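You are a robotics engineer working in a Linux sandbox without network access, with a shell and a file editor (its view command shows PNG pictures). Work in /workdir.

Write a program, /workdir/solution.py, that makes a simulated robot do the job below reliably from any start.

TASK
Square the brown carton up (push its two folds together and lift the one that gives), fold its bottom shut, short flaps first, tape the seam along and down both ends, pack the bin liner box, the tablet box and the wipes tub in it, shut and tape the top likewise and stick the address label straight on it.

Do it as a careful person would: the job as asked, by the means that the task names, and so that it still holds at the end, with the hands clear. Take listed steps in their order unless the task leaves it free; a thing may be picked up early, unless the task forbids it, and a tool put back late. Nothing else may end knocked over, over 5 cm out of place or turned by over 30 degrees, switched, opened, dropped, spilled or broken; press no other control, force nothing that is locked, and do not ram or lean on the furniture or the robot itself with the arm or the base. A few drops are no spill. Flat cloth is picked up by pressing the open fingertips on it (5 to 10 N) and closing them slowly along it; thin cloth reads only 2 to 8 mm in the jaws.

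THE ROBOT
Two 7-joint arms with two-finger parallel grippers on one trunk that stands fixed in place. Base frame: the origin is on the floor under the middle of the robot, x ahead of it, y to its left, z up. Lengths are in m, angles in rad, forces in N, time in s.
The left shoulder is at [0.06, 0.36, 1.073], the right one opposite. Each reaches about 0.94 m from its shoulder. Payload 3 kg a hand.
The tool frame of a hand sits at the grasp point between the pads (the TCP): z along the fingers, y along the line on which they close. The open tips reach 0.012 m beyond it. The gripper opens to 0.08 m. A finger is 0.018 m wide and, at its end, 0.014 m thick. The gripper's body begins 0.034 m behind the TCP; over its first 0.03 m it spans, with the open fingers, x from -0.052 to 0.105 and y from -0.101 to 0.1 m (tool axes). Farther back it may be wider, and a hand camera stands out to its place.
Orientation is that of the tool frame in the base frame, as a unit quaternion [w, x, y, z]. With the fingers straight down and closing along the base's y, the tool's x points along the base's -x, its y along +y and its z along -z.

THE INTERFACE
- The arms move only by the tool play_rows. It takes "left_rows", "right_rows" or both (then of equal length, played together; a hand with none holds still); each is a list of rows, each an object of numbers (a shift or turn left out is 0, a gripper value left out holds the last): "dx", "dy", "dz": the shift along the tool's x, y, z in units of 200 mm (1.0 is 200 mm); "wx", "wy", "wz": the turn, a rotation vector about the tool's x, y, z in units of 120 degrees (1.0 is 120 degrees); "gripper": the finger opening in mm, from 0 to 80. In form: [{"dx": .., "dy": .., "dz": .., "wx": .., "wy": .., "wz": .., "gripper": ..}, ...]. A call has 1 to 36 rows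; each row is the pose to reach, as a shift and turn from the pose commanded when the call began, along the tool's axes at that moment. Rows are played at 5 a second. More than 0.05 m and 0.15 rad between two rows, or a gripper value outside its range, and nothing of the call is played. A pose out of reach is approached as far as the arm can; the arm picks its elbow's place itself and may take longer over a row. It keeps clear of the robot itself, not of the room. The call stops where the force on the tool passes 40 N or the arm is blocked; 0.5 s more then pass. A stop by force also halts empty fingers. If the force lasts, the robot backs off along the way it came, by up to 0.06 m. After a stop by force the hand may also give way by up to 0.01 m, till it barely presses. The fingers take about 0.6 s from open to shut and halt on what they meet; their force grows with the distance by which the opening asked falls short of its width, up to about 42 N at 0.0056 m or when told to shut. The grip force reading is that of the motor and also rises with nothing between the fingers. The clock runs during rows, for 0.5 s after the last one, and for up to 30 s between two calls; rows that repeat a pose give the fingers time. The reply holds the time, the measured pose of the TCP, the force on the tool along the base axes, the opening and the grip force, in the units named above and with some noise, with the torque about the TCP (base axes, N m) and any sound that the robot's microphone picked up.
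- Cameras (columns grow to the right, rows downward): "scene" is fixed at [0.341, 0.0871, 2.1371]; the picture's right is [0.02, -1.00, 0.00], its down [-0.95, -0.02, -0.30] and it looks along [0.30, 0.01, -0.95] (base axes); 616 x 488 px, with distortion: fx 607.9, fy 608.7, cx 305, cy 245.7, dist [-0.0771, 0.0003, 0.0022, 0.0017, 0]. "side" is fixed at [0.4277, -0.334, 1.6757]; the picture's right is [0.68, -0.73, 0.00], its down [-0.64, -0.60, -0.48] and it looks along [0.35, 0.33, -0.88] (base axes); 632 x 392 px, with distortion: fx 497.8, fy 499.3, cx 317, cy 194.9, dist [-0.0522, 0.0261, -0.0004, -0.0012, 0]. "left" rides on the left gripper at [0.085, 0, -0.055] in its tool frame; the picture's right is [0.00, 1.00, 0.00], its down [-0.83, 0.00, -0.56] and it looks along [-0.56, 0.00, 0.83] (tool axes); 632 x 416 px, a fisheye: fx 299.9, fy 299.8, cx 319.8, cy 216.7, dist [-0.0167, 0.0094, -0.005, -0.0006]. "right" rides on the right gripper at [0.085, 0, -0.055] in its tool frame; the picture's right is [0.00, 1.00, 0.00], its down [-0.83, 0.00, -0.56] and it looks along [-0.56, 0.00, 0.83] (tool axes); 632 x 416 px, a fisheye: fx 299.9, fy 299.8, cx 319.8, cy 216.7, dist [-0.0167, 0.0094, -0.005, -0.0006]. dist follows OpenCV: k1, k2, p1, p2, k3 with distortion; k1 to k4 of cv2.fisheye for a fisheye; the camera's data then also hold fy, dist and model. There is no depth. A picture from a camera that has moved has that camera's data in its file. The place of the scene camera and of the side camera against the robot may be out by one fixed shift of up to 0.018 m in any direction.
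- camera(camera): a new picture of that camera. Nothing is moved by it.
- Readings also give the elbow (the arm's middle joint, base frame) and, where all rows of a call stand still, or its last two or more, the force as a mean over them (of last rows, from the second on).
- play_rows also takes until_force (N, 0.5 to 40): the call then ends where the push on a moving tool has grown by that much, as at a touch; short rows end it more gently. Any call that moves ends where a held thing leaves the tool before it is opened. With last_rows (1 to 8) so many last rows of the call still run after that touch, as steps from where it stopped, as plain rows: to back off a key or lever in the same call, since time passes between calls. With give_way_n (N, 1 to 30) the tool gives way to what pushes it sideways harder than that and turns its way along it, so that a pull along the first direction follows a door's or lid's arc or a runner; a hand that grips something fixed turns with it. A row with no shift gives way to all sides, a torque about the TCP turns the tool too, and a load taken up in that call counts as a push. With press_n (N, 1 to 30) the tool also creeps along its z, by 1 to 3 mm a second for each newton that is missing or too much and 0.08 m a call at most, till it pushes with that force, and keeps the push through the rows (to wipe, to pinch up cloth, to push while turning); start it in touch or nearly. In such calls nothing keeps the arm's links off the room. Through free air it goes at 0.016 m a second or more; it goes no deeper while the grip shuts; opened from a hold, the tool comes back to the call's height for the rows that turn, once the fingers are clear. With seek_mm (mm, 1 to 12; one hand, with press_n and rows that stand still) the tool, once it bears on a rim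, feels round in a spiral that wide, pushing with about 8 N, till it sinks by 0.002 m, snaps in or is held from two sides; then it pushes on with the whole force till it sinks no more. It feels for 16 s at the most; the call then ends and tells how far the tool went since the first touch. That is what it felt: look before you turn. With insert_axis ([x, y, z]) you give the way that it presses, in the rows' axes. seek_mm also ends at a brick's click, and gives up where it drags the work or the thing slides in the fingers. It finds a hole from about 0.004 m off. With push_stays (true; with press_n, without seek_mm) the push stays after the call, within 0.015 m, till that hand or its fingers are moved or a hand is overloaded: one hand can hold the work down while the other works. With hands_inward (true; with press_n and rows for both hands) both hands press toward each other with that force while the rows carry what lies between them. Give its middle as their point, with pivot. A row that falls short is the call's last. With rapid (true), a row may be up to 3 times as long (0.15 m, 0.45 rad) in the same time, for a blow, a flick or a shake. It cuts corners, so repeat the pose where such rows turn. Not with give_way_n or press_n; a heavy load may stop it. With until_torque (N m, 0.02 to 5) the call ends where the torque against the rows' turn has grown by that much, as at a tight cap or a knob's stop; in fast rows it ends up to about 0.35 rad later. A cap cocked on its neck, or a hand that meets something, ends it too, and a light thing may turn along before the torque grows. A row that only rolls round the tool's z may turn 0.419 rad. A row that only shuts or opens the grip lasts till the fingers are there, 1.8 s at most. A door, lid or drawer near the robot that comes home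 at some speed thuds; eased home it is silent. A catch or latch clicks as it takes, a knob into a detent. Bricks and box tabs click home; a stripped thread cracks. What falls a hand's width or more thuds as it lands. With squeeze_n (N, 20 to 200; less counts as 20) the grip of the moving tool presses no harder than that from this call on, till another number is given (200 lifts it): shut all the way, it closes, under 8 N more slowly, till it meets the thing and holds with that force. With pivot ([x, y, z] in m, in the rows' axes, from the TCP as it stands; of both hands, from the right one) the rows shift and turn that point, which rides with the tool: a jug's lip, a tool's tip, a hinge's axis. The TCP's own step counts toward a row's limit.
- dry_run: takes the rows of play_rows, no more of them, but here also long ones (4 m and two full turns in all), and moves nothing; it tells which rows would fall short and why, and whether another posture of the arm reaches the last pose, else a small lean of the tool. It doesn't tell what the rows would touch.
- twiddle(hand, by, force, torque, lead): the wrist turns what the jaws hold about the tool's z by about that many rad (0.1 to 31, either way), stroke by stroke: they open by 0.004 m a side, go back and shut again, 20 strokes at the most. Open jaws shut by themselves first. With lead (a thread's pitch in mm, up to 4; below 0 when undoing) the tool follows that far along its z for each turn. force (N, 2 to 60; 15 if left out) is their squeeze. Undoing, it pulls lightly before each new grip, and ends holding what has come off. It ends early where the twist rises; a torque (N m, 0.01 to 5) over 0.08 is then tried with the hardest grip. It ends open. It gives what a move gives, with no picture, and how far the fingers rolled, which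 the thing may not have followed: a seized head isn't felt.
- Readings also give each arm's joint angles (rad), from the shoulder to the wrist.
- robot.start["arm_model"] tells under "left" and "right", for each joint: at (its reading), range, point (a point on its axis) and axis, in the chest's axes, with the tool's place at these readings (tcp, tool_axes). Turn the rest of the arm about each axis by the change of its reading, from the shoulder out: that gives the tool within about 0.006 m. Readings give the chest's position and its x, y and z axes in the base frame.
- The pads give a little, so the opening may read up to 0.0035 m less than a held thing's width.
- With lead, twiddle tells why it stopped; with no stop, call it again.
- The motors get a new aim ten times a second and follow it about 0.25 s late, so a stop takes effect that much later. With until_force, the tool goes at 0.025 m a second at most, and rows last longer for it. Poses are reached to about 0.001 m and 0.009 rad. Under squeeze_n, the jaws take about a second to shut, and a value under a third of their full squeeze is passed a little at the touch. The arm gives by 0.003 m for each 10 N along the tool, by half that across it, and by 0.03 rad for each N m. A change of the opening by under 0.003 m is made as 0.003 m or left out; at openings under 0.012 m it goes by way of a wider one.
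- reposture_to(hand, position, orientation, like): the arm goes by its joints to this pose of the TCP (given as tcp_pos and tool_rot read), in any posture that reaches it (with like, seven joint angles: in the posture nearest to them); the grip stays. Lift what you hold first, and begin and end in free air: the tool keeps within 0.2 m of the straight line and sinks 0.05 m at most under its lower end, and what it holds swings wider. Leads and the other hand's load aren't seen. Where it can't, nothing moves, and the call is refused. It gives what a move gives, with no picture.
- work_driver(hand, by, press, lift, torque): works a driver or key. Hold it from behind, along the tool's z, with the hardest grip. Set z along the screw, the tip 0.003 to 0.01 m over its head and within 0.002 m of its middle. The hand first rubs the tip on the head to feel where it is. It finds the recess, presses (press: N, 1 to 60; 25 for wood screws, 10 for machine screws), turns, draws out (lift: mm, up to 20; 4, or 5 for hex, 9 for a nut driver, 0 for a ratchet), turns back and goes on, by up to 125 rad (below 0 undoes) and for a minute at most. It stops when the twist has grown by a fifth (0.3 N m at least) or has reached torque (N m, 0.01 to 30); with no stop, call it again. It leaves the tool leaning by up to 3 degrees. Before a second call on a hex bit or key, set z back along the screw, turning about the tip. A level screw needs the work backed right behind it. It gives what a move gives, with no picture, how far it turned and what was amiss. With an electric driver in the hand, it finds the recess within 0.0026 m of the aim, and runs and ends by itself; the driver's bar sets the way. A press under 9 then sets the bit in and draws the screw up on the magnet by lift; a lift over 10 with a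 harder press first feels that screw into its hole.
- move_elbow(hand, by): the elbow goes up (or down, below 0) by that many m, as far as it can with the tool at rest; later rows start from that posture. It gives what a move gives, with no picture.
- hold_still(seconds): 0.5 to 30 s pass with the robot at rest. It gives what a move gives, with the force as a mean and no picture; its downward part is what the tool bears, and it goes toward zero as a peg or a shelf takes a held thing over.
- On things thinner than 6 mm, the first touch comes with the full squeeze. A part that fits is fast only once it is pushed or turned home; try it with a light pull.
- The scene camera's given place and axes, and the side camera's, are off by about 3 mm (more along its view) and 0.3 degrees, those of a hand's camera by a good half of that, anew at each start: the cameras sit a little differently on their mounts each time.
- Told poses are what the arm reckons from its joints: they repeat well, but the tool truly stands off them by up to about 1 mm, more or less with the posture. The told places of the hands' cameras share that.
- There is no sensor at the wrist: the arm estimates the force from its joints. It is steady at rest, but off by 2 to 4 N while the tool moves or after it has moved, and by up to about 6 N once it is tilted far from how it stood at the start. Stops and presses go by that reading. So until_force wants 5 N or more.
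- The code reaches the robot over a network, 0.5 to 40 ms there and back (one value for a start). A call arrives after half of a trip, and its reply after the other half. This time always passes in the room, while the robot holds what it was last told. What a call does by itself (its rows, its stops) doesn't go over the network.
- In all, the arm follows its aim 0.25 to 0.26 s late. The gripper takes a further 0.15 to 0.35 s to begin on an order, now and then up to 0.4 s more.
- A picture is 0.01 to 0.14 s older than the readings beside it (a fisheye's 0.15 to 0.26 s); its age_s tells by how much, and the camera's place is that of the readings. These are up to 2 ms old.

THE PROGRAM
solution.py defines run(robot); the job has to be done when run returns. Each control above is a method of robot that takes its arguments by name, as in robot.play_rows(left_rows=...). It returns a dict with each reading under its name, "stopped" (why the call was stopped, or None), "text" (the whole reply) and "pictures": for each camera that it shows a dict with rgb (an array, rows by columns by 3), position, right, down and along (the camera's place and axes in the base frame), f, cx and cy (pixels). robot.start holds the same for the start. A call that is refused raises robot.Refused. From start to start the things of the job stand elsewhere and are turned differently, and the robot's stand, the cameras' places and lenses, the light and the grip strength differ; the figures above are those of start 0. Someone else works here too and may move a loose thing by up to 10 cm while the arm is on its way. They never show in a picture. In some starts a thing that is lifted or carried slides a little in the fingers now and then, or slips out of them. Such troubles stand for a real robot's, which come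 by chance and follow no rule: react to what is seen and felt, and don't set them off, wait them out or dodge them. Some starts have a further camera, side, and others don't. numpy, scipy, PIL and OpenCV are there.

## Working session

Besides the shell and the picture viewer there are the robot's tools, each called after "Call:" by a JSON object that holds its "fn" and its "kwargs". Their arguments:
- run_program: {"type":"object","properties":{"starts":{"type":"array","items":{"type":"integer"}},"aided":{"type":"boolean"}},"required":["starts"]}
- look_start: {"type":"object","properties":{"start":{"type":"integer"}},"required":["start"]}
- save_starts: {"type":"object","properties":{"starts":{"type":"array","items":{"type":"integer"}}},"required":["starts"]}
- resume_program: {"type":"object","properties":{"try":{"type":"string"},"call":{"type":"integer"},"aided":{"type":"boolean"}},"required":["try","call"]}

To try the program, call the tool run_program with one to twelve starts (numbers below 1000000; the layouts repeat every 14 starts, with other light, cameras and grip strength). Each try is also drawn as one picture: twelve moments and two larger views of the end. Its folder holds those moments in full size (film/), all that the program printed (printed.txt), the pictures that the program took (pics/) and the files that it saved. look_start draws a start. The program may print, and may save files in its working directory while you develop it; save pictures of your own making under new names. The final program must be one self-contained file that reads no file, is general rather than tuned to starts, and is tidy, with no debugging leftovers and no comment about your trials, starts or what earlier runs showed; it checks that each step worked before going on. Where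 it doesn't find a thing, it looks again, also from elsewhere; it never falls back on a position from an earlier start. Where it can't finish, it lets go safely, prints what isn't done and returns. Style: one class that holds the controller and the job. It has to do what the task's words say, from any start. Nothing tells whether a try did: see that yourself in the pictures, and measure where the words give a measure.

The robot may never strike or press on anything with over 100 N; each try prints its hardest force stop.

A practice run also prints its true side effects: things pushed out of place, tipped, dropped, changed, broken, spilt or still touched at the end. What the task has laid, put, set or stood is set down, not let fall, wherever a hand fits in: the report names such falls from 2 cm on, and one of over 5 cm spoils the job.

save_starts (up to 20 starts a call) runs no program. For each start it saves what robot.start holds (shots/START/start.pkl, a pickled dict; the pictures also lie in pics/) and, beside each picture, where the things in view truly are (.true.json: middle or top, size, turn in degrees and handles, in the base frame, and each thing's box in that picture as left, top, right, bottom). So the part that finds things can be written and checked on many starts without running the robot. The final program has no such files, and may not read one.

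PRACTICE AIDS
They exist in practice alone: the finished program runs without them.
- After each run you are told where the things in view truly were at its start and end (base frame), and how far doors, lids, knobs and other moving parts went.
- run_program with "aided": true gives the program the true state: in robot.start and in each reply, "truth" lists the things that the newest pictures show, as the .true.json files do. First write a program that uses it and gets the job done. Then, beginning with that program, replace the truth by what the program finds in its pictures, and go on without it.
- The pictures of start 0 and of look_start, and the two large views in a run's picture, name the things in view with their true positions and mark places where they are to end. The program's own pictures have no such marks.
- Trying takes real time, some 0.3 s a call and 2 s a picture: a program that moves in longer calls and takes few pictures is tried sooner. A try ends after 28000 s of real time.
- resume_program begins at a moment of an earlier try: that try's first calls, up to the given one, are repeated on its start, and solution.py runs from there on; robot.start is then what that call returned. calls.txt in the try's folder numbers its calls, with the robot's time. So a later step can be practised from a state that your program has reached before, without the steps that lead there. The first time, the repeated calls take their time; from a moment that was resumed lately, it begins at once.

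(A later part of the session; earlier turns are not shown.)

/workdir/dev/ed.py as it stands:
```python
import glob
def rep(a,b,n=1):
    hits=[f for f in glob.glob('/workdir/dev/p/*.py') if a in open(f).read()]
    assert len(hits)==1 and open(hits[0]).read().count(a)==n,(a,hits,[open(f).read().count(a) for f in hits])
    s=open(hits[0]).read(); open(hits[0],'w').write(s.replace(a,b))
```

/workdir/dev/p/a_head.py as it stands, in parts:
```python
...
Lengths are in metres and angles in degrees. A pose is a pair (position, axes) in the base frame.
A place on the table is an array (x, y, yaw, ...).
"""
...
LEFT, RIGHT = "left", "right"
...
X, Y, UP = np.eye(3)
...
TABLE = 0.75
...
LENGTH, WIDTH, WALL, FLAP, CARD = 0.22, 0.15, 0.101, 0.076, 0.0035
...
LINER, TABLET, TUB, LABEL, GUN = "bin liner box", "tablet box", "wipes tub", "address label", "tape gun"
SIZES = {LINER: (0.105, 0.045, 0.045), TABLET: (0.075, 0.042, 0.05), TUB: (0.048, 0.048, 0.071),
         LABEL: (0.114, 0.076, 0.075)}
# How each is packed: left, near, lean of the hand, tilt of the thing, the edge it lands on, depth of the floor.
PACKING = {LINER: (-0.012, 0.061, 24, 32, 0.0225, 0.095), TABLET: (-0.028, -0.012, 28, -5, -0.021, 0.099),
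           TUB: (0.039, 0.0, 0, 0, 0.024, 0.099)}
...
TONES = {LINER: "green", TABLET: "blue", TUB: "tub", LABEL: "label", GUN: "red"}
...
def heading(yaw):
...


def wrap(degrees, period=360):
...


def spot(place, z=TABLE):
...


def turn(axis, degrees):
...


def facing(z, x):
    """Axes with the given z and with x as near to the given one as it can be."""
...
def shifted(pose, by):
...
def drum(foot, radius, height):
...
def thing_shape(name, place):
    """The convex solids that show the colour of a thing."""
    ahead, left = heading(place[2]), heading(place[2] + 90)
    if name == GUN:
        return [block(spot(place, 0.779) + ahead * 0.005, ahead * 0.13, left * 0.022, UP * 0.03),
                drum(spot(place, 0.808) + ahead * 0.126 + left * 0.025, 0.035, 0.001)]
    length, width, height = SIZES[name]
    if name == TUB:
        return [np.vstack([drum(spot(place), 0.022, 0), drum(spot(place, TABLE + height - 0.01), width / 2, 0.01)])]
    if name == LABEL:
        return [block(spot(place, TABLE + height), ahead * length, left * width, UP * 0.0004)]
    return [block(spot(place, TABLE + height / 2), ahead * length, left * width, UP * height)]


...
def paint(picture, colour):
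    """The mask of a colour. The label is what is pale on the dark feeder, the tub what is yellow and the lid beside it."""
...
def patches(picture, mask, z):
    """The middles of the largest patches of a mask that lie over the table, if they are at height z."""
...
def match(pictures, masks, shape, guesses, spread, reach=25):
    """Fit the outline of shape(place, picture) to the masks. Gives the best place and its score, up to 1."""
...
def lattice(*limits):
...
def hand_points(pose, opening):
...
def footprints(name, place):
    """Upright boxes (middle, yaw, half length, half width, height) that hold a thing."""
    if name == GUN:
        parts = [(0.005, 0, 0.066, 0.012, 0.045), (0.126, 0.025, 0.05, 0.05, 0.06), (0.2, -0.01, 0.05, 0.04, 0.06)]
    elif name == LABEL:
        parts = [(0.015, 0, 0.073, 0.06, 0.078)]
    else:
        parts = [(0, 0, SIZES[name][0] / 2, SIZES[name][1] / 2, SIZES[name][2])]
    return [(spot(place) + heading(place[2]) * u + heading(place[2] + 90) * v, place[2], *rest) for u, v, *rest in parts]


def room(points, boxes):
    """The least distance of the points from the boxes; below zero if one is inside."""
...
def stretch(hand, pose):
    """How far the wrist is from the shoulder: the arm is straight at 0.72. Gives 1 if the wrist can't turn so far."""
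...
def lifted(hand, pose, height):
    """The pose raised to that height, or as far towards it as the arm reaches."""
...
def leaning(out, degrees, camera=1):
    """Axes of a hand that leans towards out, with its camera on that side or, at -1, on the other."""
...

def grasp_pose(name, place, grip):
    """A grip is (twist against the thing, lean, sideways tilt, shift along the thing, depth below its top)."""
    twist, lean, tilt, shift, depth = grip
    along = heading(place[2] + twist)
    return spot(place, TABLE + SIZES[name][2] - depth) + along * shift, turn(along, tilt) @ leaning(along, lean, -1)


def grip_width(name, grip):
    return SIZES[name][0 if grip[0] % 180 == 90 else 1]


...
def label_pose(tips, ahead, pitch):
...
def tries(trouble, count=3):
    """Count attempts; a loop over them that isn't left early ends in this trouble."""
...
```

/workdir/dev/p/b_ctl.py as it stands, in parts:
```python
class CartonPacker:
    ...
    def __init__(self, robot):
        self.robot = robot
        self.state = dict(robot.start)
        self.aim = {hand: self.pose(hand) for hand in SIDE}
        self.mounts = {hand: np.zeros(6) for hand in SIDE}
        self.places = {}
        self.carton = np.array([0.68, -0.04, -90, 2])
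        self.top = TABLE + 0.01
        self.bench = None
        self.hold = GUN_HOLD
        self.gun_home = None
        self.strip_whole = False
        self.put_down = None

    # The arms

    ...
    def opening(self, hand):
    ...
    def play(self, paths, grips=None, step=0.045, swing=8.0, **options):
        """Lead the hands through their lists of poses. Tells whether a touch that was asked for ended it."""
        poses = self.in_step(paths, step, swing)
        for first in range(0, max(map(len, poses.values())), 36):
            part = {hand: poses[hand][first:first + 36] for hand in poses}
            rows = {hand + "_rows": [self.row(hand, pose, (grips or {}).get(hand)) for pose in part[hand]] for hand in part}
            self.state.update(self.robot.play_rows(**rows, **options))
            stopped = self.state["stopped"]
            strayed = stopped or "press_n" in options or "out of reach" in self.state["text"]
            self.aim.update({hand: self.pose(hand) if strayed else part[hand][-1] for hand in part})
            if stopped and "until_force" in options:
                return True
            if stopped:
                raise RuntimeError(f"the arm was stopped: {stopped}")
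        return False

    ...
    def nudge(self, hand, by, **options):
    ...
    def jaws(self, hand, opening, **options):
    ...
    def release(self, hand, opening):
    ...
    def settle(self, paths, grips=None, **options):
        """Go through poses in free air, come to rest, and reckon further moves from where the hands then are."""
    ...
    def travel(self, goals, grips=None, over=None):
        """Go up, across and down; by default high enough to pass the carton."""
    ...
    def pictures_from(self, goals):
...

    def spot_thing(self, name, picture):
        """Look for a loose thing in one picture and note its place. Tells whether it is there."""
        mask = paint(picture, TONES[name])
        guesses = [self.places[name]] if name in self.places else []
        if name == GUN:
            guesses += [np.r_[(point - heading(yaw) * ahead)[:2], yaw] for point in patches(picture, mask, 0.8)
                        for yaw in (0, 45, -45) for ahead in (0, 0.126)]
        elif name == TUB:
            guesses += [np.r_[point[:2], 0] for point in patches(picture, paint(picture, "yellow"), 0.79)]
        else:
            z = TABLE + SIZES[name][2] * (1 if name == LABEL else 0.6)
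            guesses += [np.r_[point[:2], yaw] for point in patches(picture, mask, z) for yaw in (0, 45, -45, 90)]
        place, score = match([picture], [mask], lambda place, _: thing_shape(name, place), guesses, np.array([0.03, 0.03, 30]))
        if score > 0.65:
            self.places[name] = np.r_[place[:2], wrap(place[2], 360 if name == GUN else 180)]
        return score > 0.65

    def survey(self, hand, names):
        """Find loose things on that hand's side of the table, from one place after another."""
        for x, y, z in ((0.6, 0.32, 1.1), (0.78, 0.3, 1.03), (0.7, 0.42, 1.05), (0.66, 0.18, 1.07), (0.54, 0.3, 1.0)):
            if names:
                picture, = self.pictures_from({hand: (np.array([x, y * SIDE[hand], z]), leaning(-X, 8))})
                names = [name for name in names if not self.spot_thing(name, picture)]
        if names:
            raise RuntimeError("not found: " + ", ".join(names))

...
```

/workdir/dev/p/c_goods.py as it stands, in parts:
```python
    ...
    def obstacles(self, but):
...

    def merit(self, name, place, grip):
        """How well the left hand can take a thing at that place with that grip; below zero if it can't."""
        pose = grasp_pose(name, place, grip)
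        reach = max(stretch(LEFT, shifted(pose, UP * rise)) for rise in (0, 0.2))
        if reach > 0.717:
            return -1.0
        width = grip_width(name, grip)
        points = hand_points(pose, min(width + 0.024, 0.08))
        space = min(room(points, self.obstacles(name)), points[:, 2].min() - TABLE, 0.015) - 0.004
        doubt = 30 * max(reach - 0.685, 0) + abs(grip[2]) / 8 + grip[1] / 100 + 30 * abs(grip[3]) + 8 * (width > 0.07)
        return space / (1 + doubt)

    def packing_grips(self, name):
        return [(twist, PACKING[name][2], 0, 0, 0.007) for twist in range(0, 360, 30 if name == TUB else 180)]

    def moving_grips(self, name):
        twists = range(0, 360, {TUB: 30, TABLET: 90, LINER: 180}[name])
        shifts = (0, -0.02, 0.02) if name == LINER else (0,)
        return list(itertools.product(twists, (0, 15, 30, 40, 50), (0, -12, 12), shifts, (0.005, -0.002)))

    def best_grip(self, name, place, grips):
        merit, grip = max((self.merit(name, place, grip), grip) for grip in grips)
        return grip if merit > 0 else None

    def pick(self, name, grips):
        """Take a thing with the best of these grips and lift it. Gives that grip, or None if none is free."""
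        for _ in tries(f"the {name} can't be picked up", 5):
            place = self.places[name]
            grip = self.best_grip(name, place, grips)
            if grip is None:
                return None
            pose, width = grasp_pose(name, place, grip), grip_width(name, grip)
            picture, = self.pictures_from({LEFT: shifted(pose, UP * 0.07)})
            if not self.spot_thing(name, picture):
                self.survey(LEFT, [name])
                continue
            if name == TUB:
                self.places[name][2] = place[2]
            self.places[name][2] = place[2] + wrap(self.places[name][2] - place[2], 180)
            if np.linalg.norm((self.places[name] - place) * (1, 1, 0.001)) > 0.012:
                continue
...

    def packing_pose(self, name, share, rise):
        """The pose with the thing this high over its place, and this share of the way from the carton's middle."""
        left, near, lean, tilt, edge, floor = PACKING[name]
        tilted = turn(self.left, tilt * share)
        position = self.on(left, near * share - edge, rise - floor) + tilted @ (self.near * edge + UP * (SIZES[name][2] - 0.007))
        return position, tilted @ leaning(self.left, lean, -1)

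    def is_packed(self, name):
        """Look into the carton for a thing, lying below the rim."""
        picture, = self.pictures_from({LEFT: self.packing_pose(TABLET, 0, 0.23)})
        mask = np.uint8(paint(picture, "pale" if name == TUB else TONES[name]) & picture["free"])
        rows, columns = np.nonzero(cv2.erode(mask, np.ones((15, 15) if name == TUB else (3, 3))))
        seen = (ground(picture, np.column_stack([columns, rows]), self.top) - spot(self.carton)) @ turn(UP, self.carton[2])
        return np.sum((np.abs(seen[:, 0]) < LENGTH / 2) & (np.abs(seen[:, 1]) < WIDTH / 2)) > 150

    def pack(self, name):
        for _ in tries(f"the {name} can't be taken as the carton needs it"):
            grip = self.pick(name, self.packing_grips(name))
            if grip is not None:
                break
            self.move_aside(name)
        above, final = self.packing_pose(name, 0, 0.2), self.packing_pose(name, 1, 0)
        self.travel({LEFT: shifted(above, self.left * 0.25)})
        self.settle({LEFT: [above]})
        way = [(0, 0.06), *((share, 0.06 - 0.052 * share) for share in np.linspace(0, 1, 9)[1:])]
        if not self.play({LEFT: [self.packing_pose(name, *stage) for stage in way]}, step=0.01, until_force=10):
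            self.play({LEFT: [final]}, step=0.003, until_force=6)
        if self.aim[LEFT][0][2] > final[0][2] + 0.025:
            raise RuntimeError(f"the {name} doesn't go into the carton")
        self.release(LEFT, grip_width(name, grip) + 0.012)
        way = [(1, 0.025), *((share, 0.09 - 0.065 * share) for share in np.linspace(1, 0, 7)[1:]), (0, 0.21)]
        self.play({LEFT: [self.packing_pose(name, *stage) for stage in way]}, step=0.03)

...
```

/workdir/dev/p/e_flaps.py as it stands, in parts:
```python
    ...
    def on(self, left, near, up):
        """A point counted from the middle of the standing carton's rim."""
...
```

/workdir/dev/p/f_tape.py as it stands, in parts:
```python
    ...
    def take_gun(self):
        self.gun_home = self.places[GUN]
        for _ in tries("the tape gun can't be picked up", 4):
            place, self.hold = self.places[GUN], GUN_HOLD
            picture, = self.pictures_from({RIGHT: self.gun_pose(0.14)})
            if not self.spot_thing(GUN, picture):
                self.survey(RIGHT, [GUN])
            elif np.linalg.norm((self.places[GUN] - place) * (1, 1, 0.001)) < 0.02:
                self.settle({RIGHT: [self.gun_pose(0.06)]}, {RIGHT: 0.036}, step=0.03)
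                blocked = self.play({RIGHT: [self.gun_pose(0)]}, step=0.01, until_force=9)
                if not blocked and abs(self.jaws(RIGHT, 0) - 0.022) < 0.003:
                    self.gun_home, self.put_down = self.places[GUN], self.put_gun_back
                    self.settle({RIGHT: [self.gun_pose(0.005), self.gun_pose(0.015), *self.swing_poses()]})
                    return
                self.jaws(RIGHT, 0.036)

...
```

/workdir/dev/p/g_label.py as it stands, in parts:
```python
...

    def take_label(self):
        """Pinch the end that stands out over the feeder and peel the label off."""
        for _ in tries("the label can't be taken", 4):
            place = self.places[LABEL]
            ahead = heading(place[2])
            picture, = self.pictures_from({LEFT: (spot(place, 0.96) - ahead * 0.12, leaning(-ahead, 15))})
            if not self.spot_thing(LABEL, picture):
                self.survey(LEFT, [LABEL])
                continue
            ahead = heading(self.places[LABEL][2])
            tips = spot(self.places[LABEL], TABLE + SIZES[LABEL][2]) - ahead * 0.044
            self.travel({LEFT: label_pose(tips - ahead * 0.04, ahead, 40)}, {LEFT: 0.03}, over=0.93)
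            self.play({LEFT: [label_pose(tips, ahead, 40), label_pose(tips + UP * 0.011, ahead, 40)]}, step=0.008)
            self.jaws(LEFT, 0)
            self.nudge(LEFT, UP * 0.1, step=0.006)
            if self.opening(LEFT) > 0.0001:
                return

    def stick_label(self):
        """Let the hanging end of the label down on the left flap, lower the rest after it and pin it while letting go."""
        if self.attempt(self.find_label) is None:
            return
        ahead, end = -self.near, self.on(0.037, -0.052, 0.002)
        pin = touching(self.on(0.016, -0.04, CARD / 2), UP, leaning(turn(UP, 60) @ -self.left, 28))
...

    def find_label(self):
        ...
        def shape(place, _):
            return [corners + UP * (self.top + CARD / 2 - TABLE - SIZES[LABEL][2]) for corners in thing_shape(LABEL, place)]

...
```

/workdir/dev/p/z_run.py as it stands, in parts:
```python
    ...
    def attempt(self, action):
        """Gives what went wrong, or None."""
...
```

```bash
cd /workdir/dev
grep -n "SIZES" p/*.py | cut -c1-60 | wc -l
cat > t.py <<'E'
from ed import rep
rep('''SIZES = {LINER: (0.105, 0.045, 0.045), TABLET: (0.075, 0.042, 0.05), TUB: (0.048, 0.048, 0.071),
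         LABEL: (0.114, 0.076, 0.075)}
''','''# Length, width and height of each thing: as it should stand, then as it may lie after a fall.
SIZES = {LINER: [(0.105, 0.045, 0.045), (0.045, 0.045, 0.105)], TUB: [(0.048, 0.048, 0.071), (0.071, 0.048, 0.048)],
         TABLET: [(0.075, 0.042, 0.05), (0.075, 0.05, 0.042), (0.05, 0.042, 0.075)],
         LABEL: [(0.114, 0.076, 0.075)], GUN: [(0.307, 0.125, 0.058)]}
''')
rep('''A place on the table is an array (x, y, yaw, ...).''','''A place on the table is an array (x, y, yaw, ...); that of a loose thing goes on with its length, width and height.''')
rep('''    length, width, height = SIZES[name]
    if name == TUB:
''','''    length, width, height = place[3:]
    if name == TUB and length > height:
        return [spot(place, TABLE + 0.023) + drum(-UP * length / 2, 0.023, length) @ facing(ahead, left).T]
    if name == TUB:
''')
rep("parts = [(0, 0, SIZES[name][0] / 2, SIZES[name][1] / 2, SIZES[name][2])]","parts = [(0, 0, place[3] / 2, place[4] / 2, place[5])]")
rep('''def grasp_pose(name, place, grip):''','''def grasp_pose(place, grip):''')
rep("TABLE + SIZES[name][2] - depth)","TABLE + place[5] - depth)")
rep('''def grip_width(name, grip):
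    return SIZES[name][0 if grip[0] % 180 == 90 else 1]
''','''def grip_width(place, grip):
    return place[3 if grip[0] % 180 == 90 else 4]


def is_tipped(name, place):
    return abs(place[5] - SIZES[name][0][2]) > 0.015


def righted(place, grip):
    """The place and grip of a thing after a quarter turn about the line that the jaws close on."""
    twist, lean, tilt, shift, depth = grip
    return place[[0, 1, 2, 5, 4, 3]], (twist, lean - 90, tilt, depth - place[5] / 2, place[3] / 2 - shift)
''')
a=open('p/b_ctl.py').read(); i=a.index("    def spot_thing"); j=a.index("    def survey")
open('p/b_ctl.py','w').write(a[:i]+'''    def spot_thing(self, name, picture):
        """Look for a loose thing in one picture and note its place. Tells whether it is there."""
        def fit(size):
            if name == GUN:
                guesses = [np.r_[(point - heading(yaw) * ahead)[:2], yaw] for point in patches(picture, mask, 0.8)
                           for yaw in (0, 45, -45) for ahead in (0, 0.126)]
            else:
                middles = patches(picture, mask, TABLE + size[2] * (1 if name == LABEL else 0.6))
                guesses = [np.r_[point[:2], yaw] for point in middles for yaw in (0, 45, -45, 90)]
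            place, score = match([picture], [mask], lambda place, _: thing_shape(name, np.r_[place, size]),
                                 [known[:3]] + guesses, np.array([0.03, 0.03, 30]))
            return score - 0.05 * (size != tuple(known[3:])), place, size

        mask, known = paint(picture, TONES[name]), self.places.get(name, np.r_[0.7, 0, 0, SIZES[name][0]])
        score, place, size = max(map(fit, SIZES[name] if name in self.lifted else SIZES[name][:1]), key=lambda result: result[0])
        if score > 0.65:
            self.places[name] = np.r_[place[:2], wrap(place[2], 360 if name == GUN else 180), size]
        return score > 0.65

'''+a[j:])
rep('''        self.put_down = None

    # The arms''','''        self.lifted = set()
        self.put_down = None

    # The arms''')
rep('''            if stopped and "until_force" in options:
                return True
            if stopped:
''','''            if stopped and "left the tool" in stopped:
                self.put_down = None
            elif stopped and "until_force" in options:
                return True
            if stopped:
''')
rep("elif np.linalg.norm((self.places[GUN] - place) * (1, 1, 0.001)) < 0.02:","elif np.linalg.norm((self.places[GUN] - place)[:3] * (1, 1, 0.001)) < 0.02:")
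a=open('p/c_goods.py').read(); i=a.index("    def merit"); j=a.index("    def packing_pose")
open('p/c_goods.py','w').write(a[:i]+'''    def merit(self, name, place, grip):
        """How well the left hand can take a thing at that place with that grip; below zero if it can't."""
        pose = grasp_pose(place, grip)
        reach = max(stretch(LEFT, shifted(pose, UP * rise)) for rise in (0, 0.2))
        if reach > 0.717:
            return -1.0
        width = grip_width(place, grip)
        points = hand_points(pose, min(width + 0.024, 0.08))
        space = min(room(points, self.obstacles(name)), points[:, 2].min() - TABLE, 0.015) - 0.004
        doubt = 30 * max(reach - 0.685, 0) + abs(grip[2]) / 8 + abs(grip[1]) / 100 + 30 * abs(grip[3]) + 8 * (width > 0.07)
        return space / (1 + doubt)

    def packing_grips(self, name, place):
        twists = [] if is_tipped(name, place) else range(0, 360, 30 if name == TUB else 180)
        return [(twist, PACKING[name][2], 0, 0, 0.007) for twist in twists]

    def moving_grips(self, name, place):
        if is_tipped(name, place):
            grips = itertools.product(range(0, 360, 90 if name == LINER else 180), range(40, 76, 5), [0], [place[3] / 2 - 0.016], [0.02])
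            return [grip for grip in grips if hand_points(grasp_pose(*righted(place, grip)), 0.07)[:, 2].min() > TABLE + 0.01]
        twists = range(0, 360, {TUB: 30, TABLET: 90, LINER: 180}[name])
        shifts = (0, -0.02, 0.02) if name == LINER else (0,)
        return list(itertools.product(twists, (0, 15, 30, 40, 50), (0, -12, 12), shifts, (0.005, -0.002)))

    def best_grip(self, name, place, grips):
        """The best of the grips that this function lists, and its merit."""
        return max([(None, 0.0)] + [(grip, self.merit(name, place, grip)) for grip in grips(name, place)], key=lambda result: result[1])

    def pick(self, name, grips):
        """Take a thing with the best of these grips and lift it. Gives that grip, or None if none is free."""
        for _ in tries(f"the {name} can't be picked up", 6):
            place = self.places[name]
            grip, _ = self.best_grip(name, place, grips)
            if grip is None:
                return None
            picture, = self.pictures_from({LEFT: shifted(grasp_pose(place, grip), UP * 0.07)})
            if not self.spot_thing(name, picture):
                self.survey(LEFT, [name])
                continue
            seen, width = self.places[name], grip_width(place, grip)
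            seen[2] = place[2] + wrap(seen[2] - place[2], 180) * (name != TUB or is_tipped(name, seen))
            if np.linalg.norm((seen - place) * (1, 1, 0.001, 2, 2, 2)) > 0.012:
                continue
            self.play({LEFT: [shifted(grasp_pose(seen, grip), UP * 0.045)] * 4}, {LEFT: width + 0.024})
            self.lifted.add(name)
            blocked = self.play({LEFT: [grasp_pose(seen, grip)]}, step=0.01, until_force=9)
            if not blocked and abs(self.jaws(LEFT, 0, squeeze_n=25) - width) < 0.01:
                self.put_down = lambda: self.set_down(name, seen, grip)
                self.play({LEFT: [shifted(self.aim[LEFT], UP * rise) for rise in (0.005, 0.015, 0.03, 0.12)]})
                return grip
            self.jaws(LEFT, width + 0.024)
            self.nudge(LEFT, UP * 0.08, step=0.02)

    def free_place(self, name, now, grip):
        """The roomiest place clear of the bench from which the thing can be packed."""
        boxes, best = self.obstacles(name), (0.0, now)
        enough = np.clip(0.8 * self.merit(name, now, grip), 0.001, 0.002)
        outline = lattice(*((-size / 2, size / 2) for size in now[3:5]), (0, 0))
        for x, y, yaw in itertools.product(np.arange(0.6, 0.81, 0.03), np.arange(self.bench + 0.32, 0.45, 0.03), range(0, 360, 30)):
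            place = np.r_[x, y, yaw, now[3:]]
            space = min(room(outline @ turn(UP, -yaw) + spot(place), boxes), 0.06) - 0.015
            worth = space / (1 + np.linalg.norm((place - now)[:2]) + abs(wrap(yaw - now[2])) / 500)
            if worth > best[0] and self.merit(name, place, grip) > enough and self.best_grip(name, place, self.packing_grips)[1] > 0.006:
                best = (worth, place)
        return best[1]

    def set_down(self, name, place, grip):
        pose = grasp_pose(place, grip)
        self.travel({LEFT: shifted(pose, UP * 0.025)})
        self.play({LEFT: [shifted(pose, -UP * 0.003)]}, step=0.004, until_force=6)
        self.release(LEFT, grip_width(place, grip) + 0.024)
        self.nudge(LEFT, UP * 0.08, step=0.02)
        self.places[name] = place

    def move_aside(self, name):
        """Move a thing to a free place, and stand it as it should stand if it has fallen over."""
        grip = self.pick(name, self.moving_grips)
        if grip is None:
            raise RuntimeError(f"there is no room to take the {name}")
        place = self.places[name]
        if is_tipped(name, place):
            place, grip = righted(place, grip)
        self.set_down(name, self.free_place(name, place, grip), grip)

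'''+a[j:])
rep("UP * (SIZES[name][2] - 0.007))","UP * (SIZES[name][0][2] - 0.007))")
rep('''        mask = np.uint8(paint(picture, "pale" if name == TUB else TONES[name]) & picture["free"])
        rows, columns = np.nonzero(cv2.erode(mask, np.ones((15, 15) if name == TUB else (3, 3))))''',
'''        mask = paint(picture, "pale") | paint(picture, "yellow") if name == TUB else paint(picture, TONES[name])
        rows, columns = np.nonzero(cv2.erode(np.uint8(mask & picture["free"]), np.ones((15, 15) if name == TUB else (3, 3))))''')
rep("grip = self.pick(name, self.packing_grips(name))","grip = self.pick(name, self.packing_grips)")
rep('''        self.travel({LEFT: shifted(above, self.left * 0.25)})
        self.settle({LEFT: [above]})
        way = [(0, 0.06), *((share, 0.06 - 0.052 * share) for share in np.linspace(0, 1, 9)[1:])]
''','''        beside = shifted(above, self.left * 0.22)
        self.settle({LEFT: [lifted(LEFT, self.aim[LEFT], beside[0][2]), beside, above, above, self.packing_pose(name, 0, 0.1)]})
        way = [(0, 0.06), *((share, 0.06 - 0.052 * share) for share in np.linspace(0, 1, 9)[1:])]
''')
rep("self.release(LEFT, grip_width(name, grip) + 0.012)","self.release(LEFT, self.opening(LEFT) + 0.013)")
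a=open('p/g_label.py').read(); i=a.index("    def take_label"); j=a.index("    def stick_label")
open('p/g_label.py','w').write(a[:i]+'''    def take_label(self):
        """Pinch the end that stands out over the feeder and peel the label off.

        A label that was taken before and is no longer on the feeder clings to a finger, and is pinched there.
        """
        for _ in tries("the label isn't found"):
            ahead = heading(self.places[LABEL][2])
            picture, = self.pictures_from({LEFT: (spot(self.places[LABEL], 0.96) - ahead * 0.12, leaning(-ahead, 15))})
            if self.spot_thing(LABEL, picture):
                break
            if self.attempt(lambda: self.survey(LEFT, [LABEL])) and LABEL in self.lifted:
                self.jaws(LEFT, 0)
                return
        ahead = heading(self.places[LABEL][2])
        tips = spot(self.places[LABEL], TABLE + self.places[LABEL][5]) - ahead * 0.044
        self.travel({LEFT: label_pose(tips - ahead * 0.04, ahead, 40)}, {LEFT: 0.03}, over=0.93)
        self.play({LEFT: [label_pose(tips, ahead, 40), label_pose(tips + UP * 0.012, ahead, 40)]}, step=0.008)
        self.jaws(LEFT, 0)
        self.lifted.add(LABEL)
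        self.nudge(LEFT, UP * 0.1, step=0.006)

'''+a[j:])
rep('''            return [corners + UP * (self.top + CARD / 2 - TABLE - SIZES[LABEL][2]) for corners in thing_shape(LABEL, place)]''',
    '''            return thing_shape(LABEL, np.r_[place, self.places[LABEL][3:5], self.top + CARD / 2 - TABLE])''')
E
python3 t.py; grep -n "grasp_pose(name\|grip_width(name\|SIZES" p/*.py | cut -c1-150
```

```text
10
p/a_head.py:28:SIZES = {LINER: [(0.105, 0.045, 0.045), (0.045, 0.045, 0.105)], TUB: [(0.048, 0.048, 0.071), (0.071, 0.048, 0.048)],
p/a_head.py:439:    return abs(place[5] - SIZES[name][0][2]) > 0.015
p/b_ctl.py:164:        mask, known = paint(picture, TONES[name]), self.places.get(name, np.r_[0.7, 0, 0, SIZES[name][0]])
p/b_ctl.py:165:        score, place, size = max(map(fit, SIZES[name] if name in self.lifted else SIZES[name][:1]), key=lambda result: result[0])
p/c_goods.py:98:        position = self.on(left, near * share - edge, rise - floor) + tilted @ (self.near * edge + UP * (SIZES[name][0][2] - 0.007))
```

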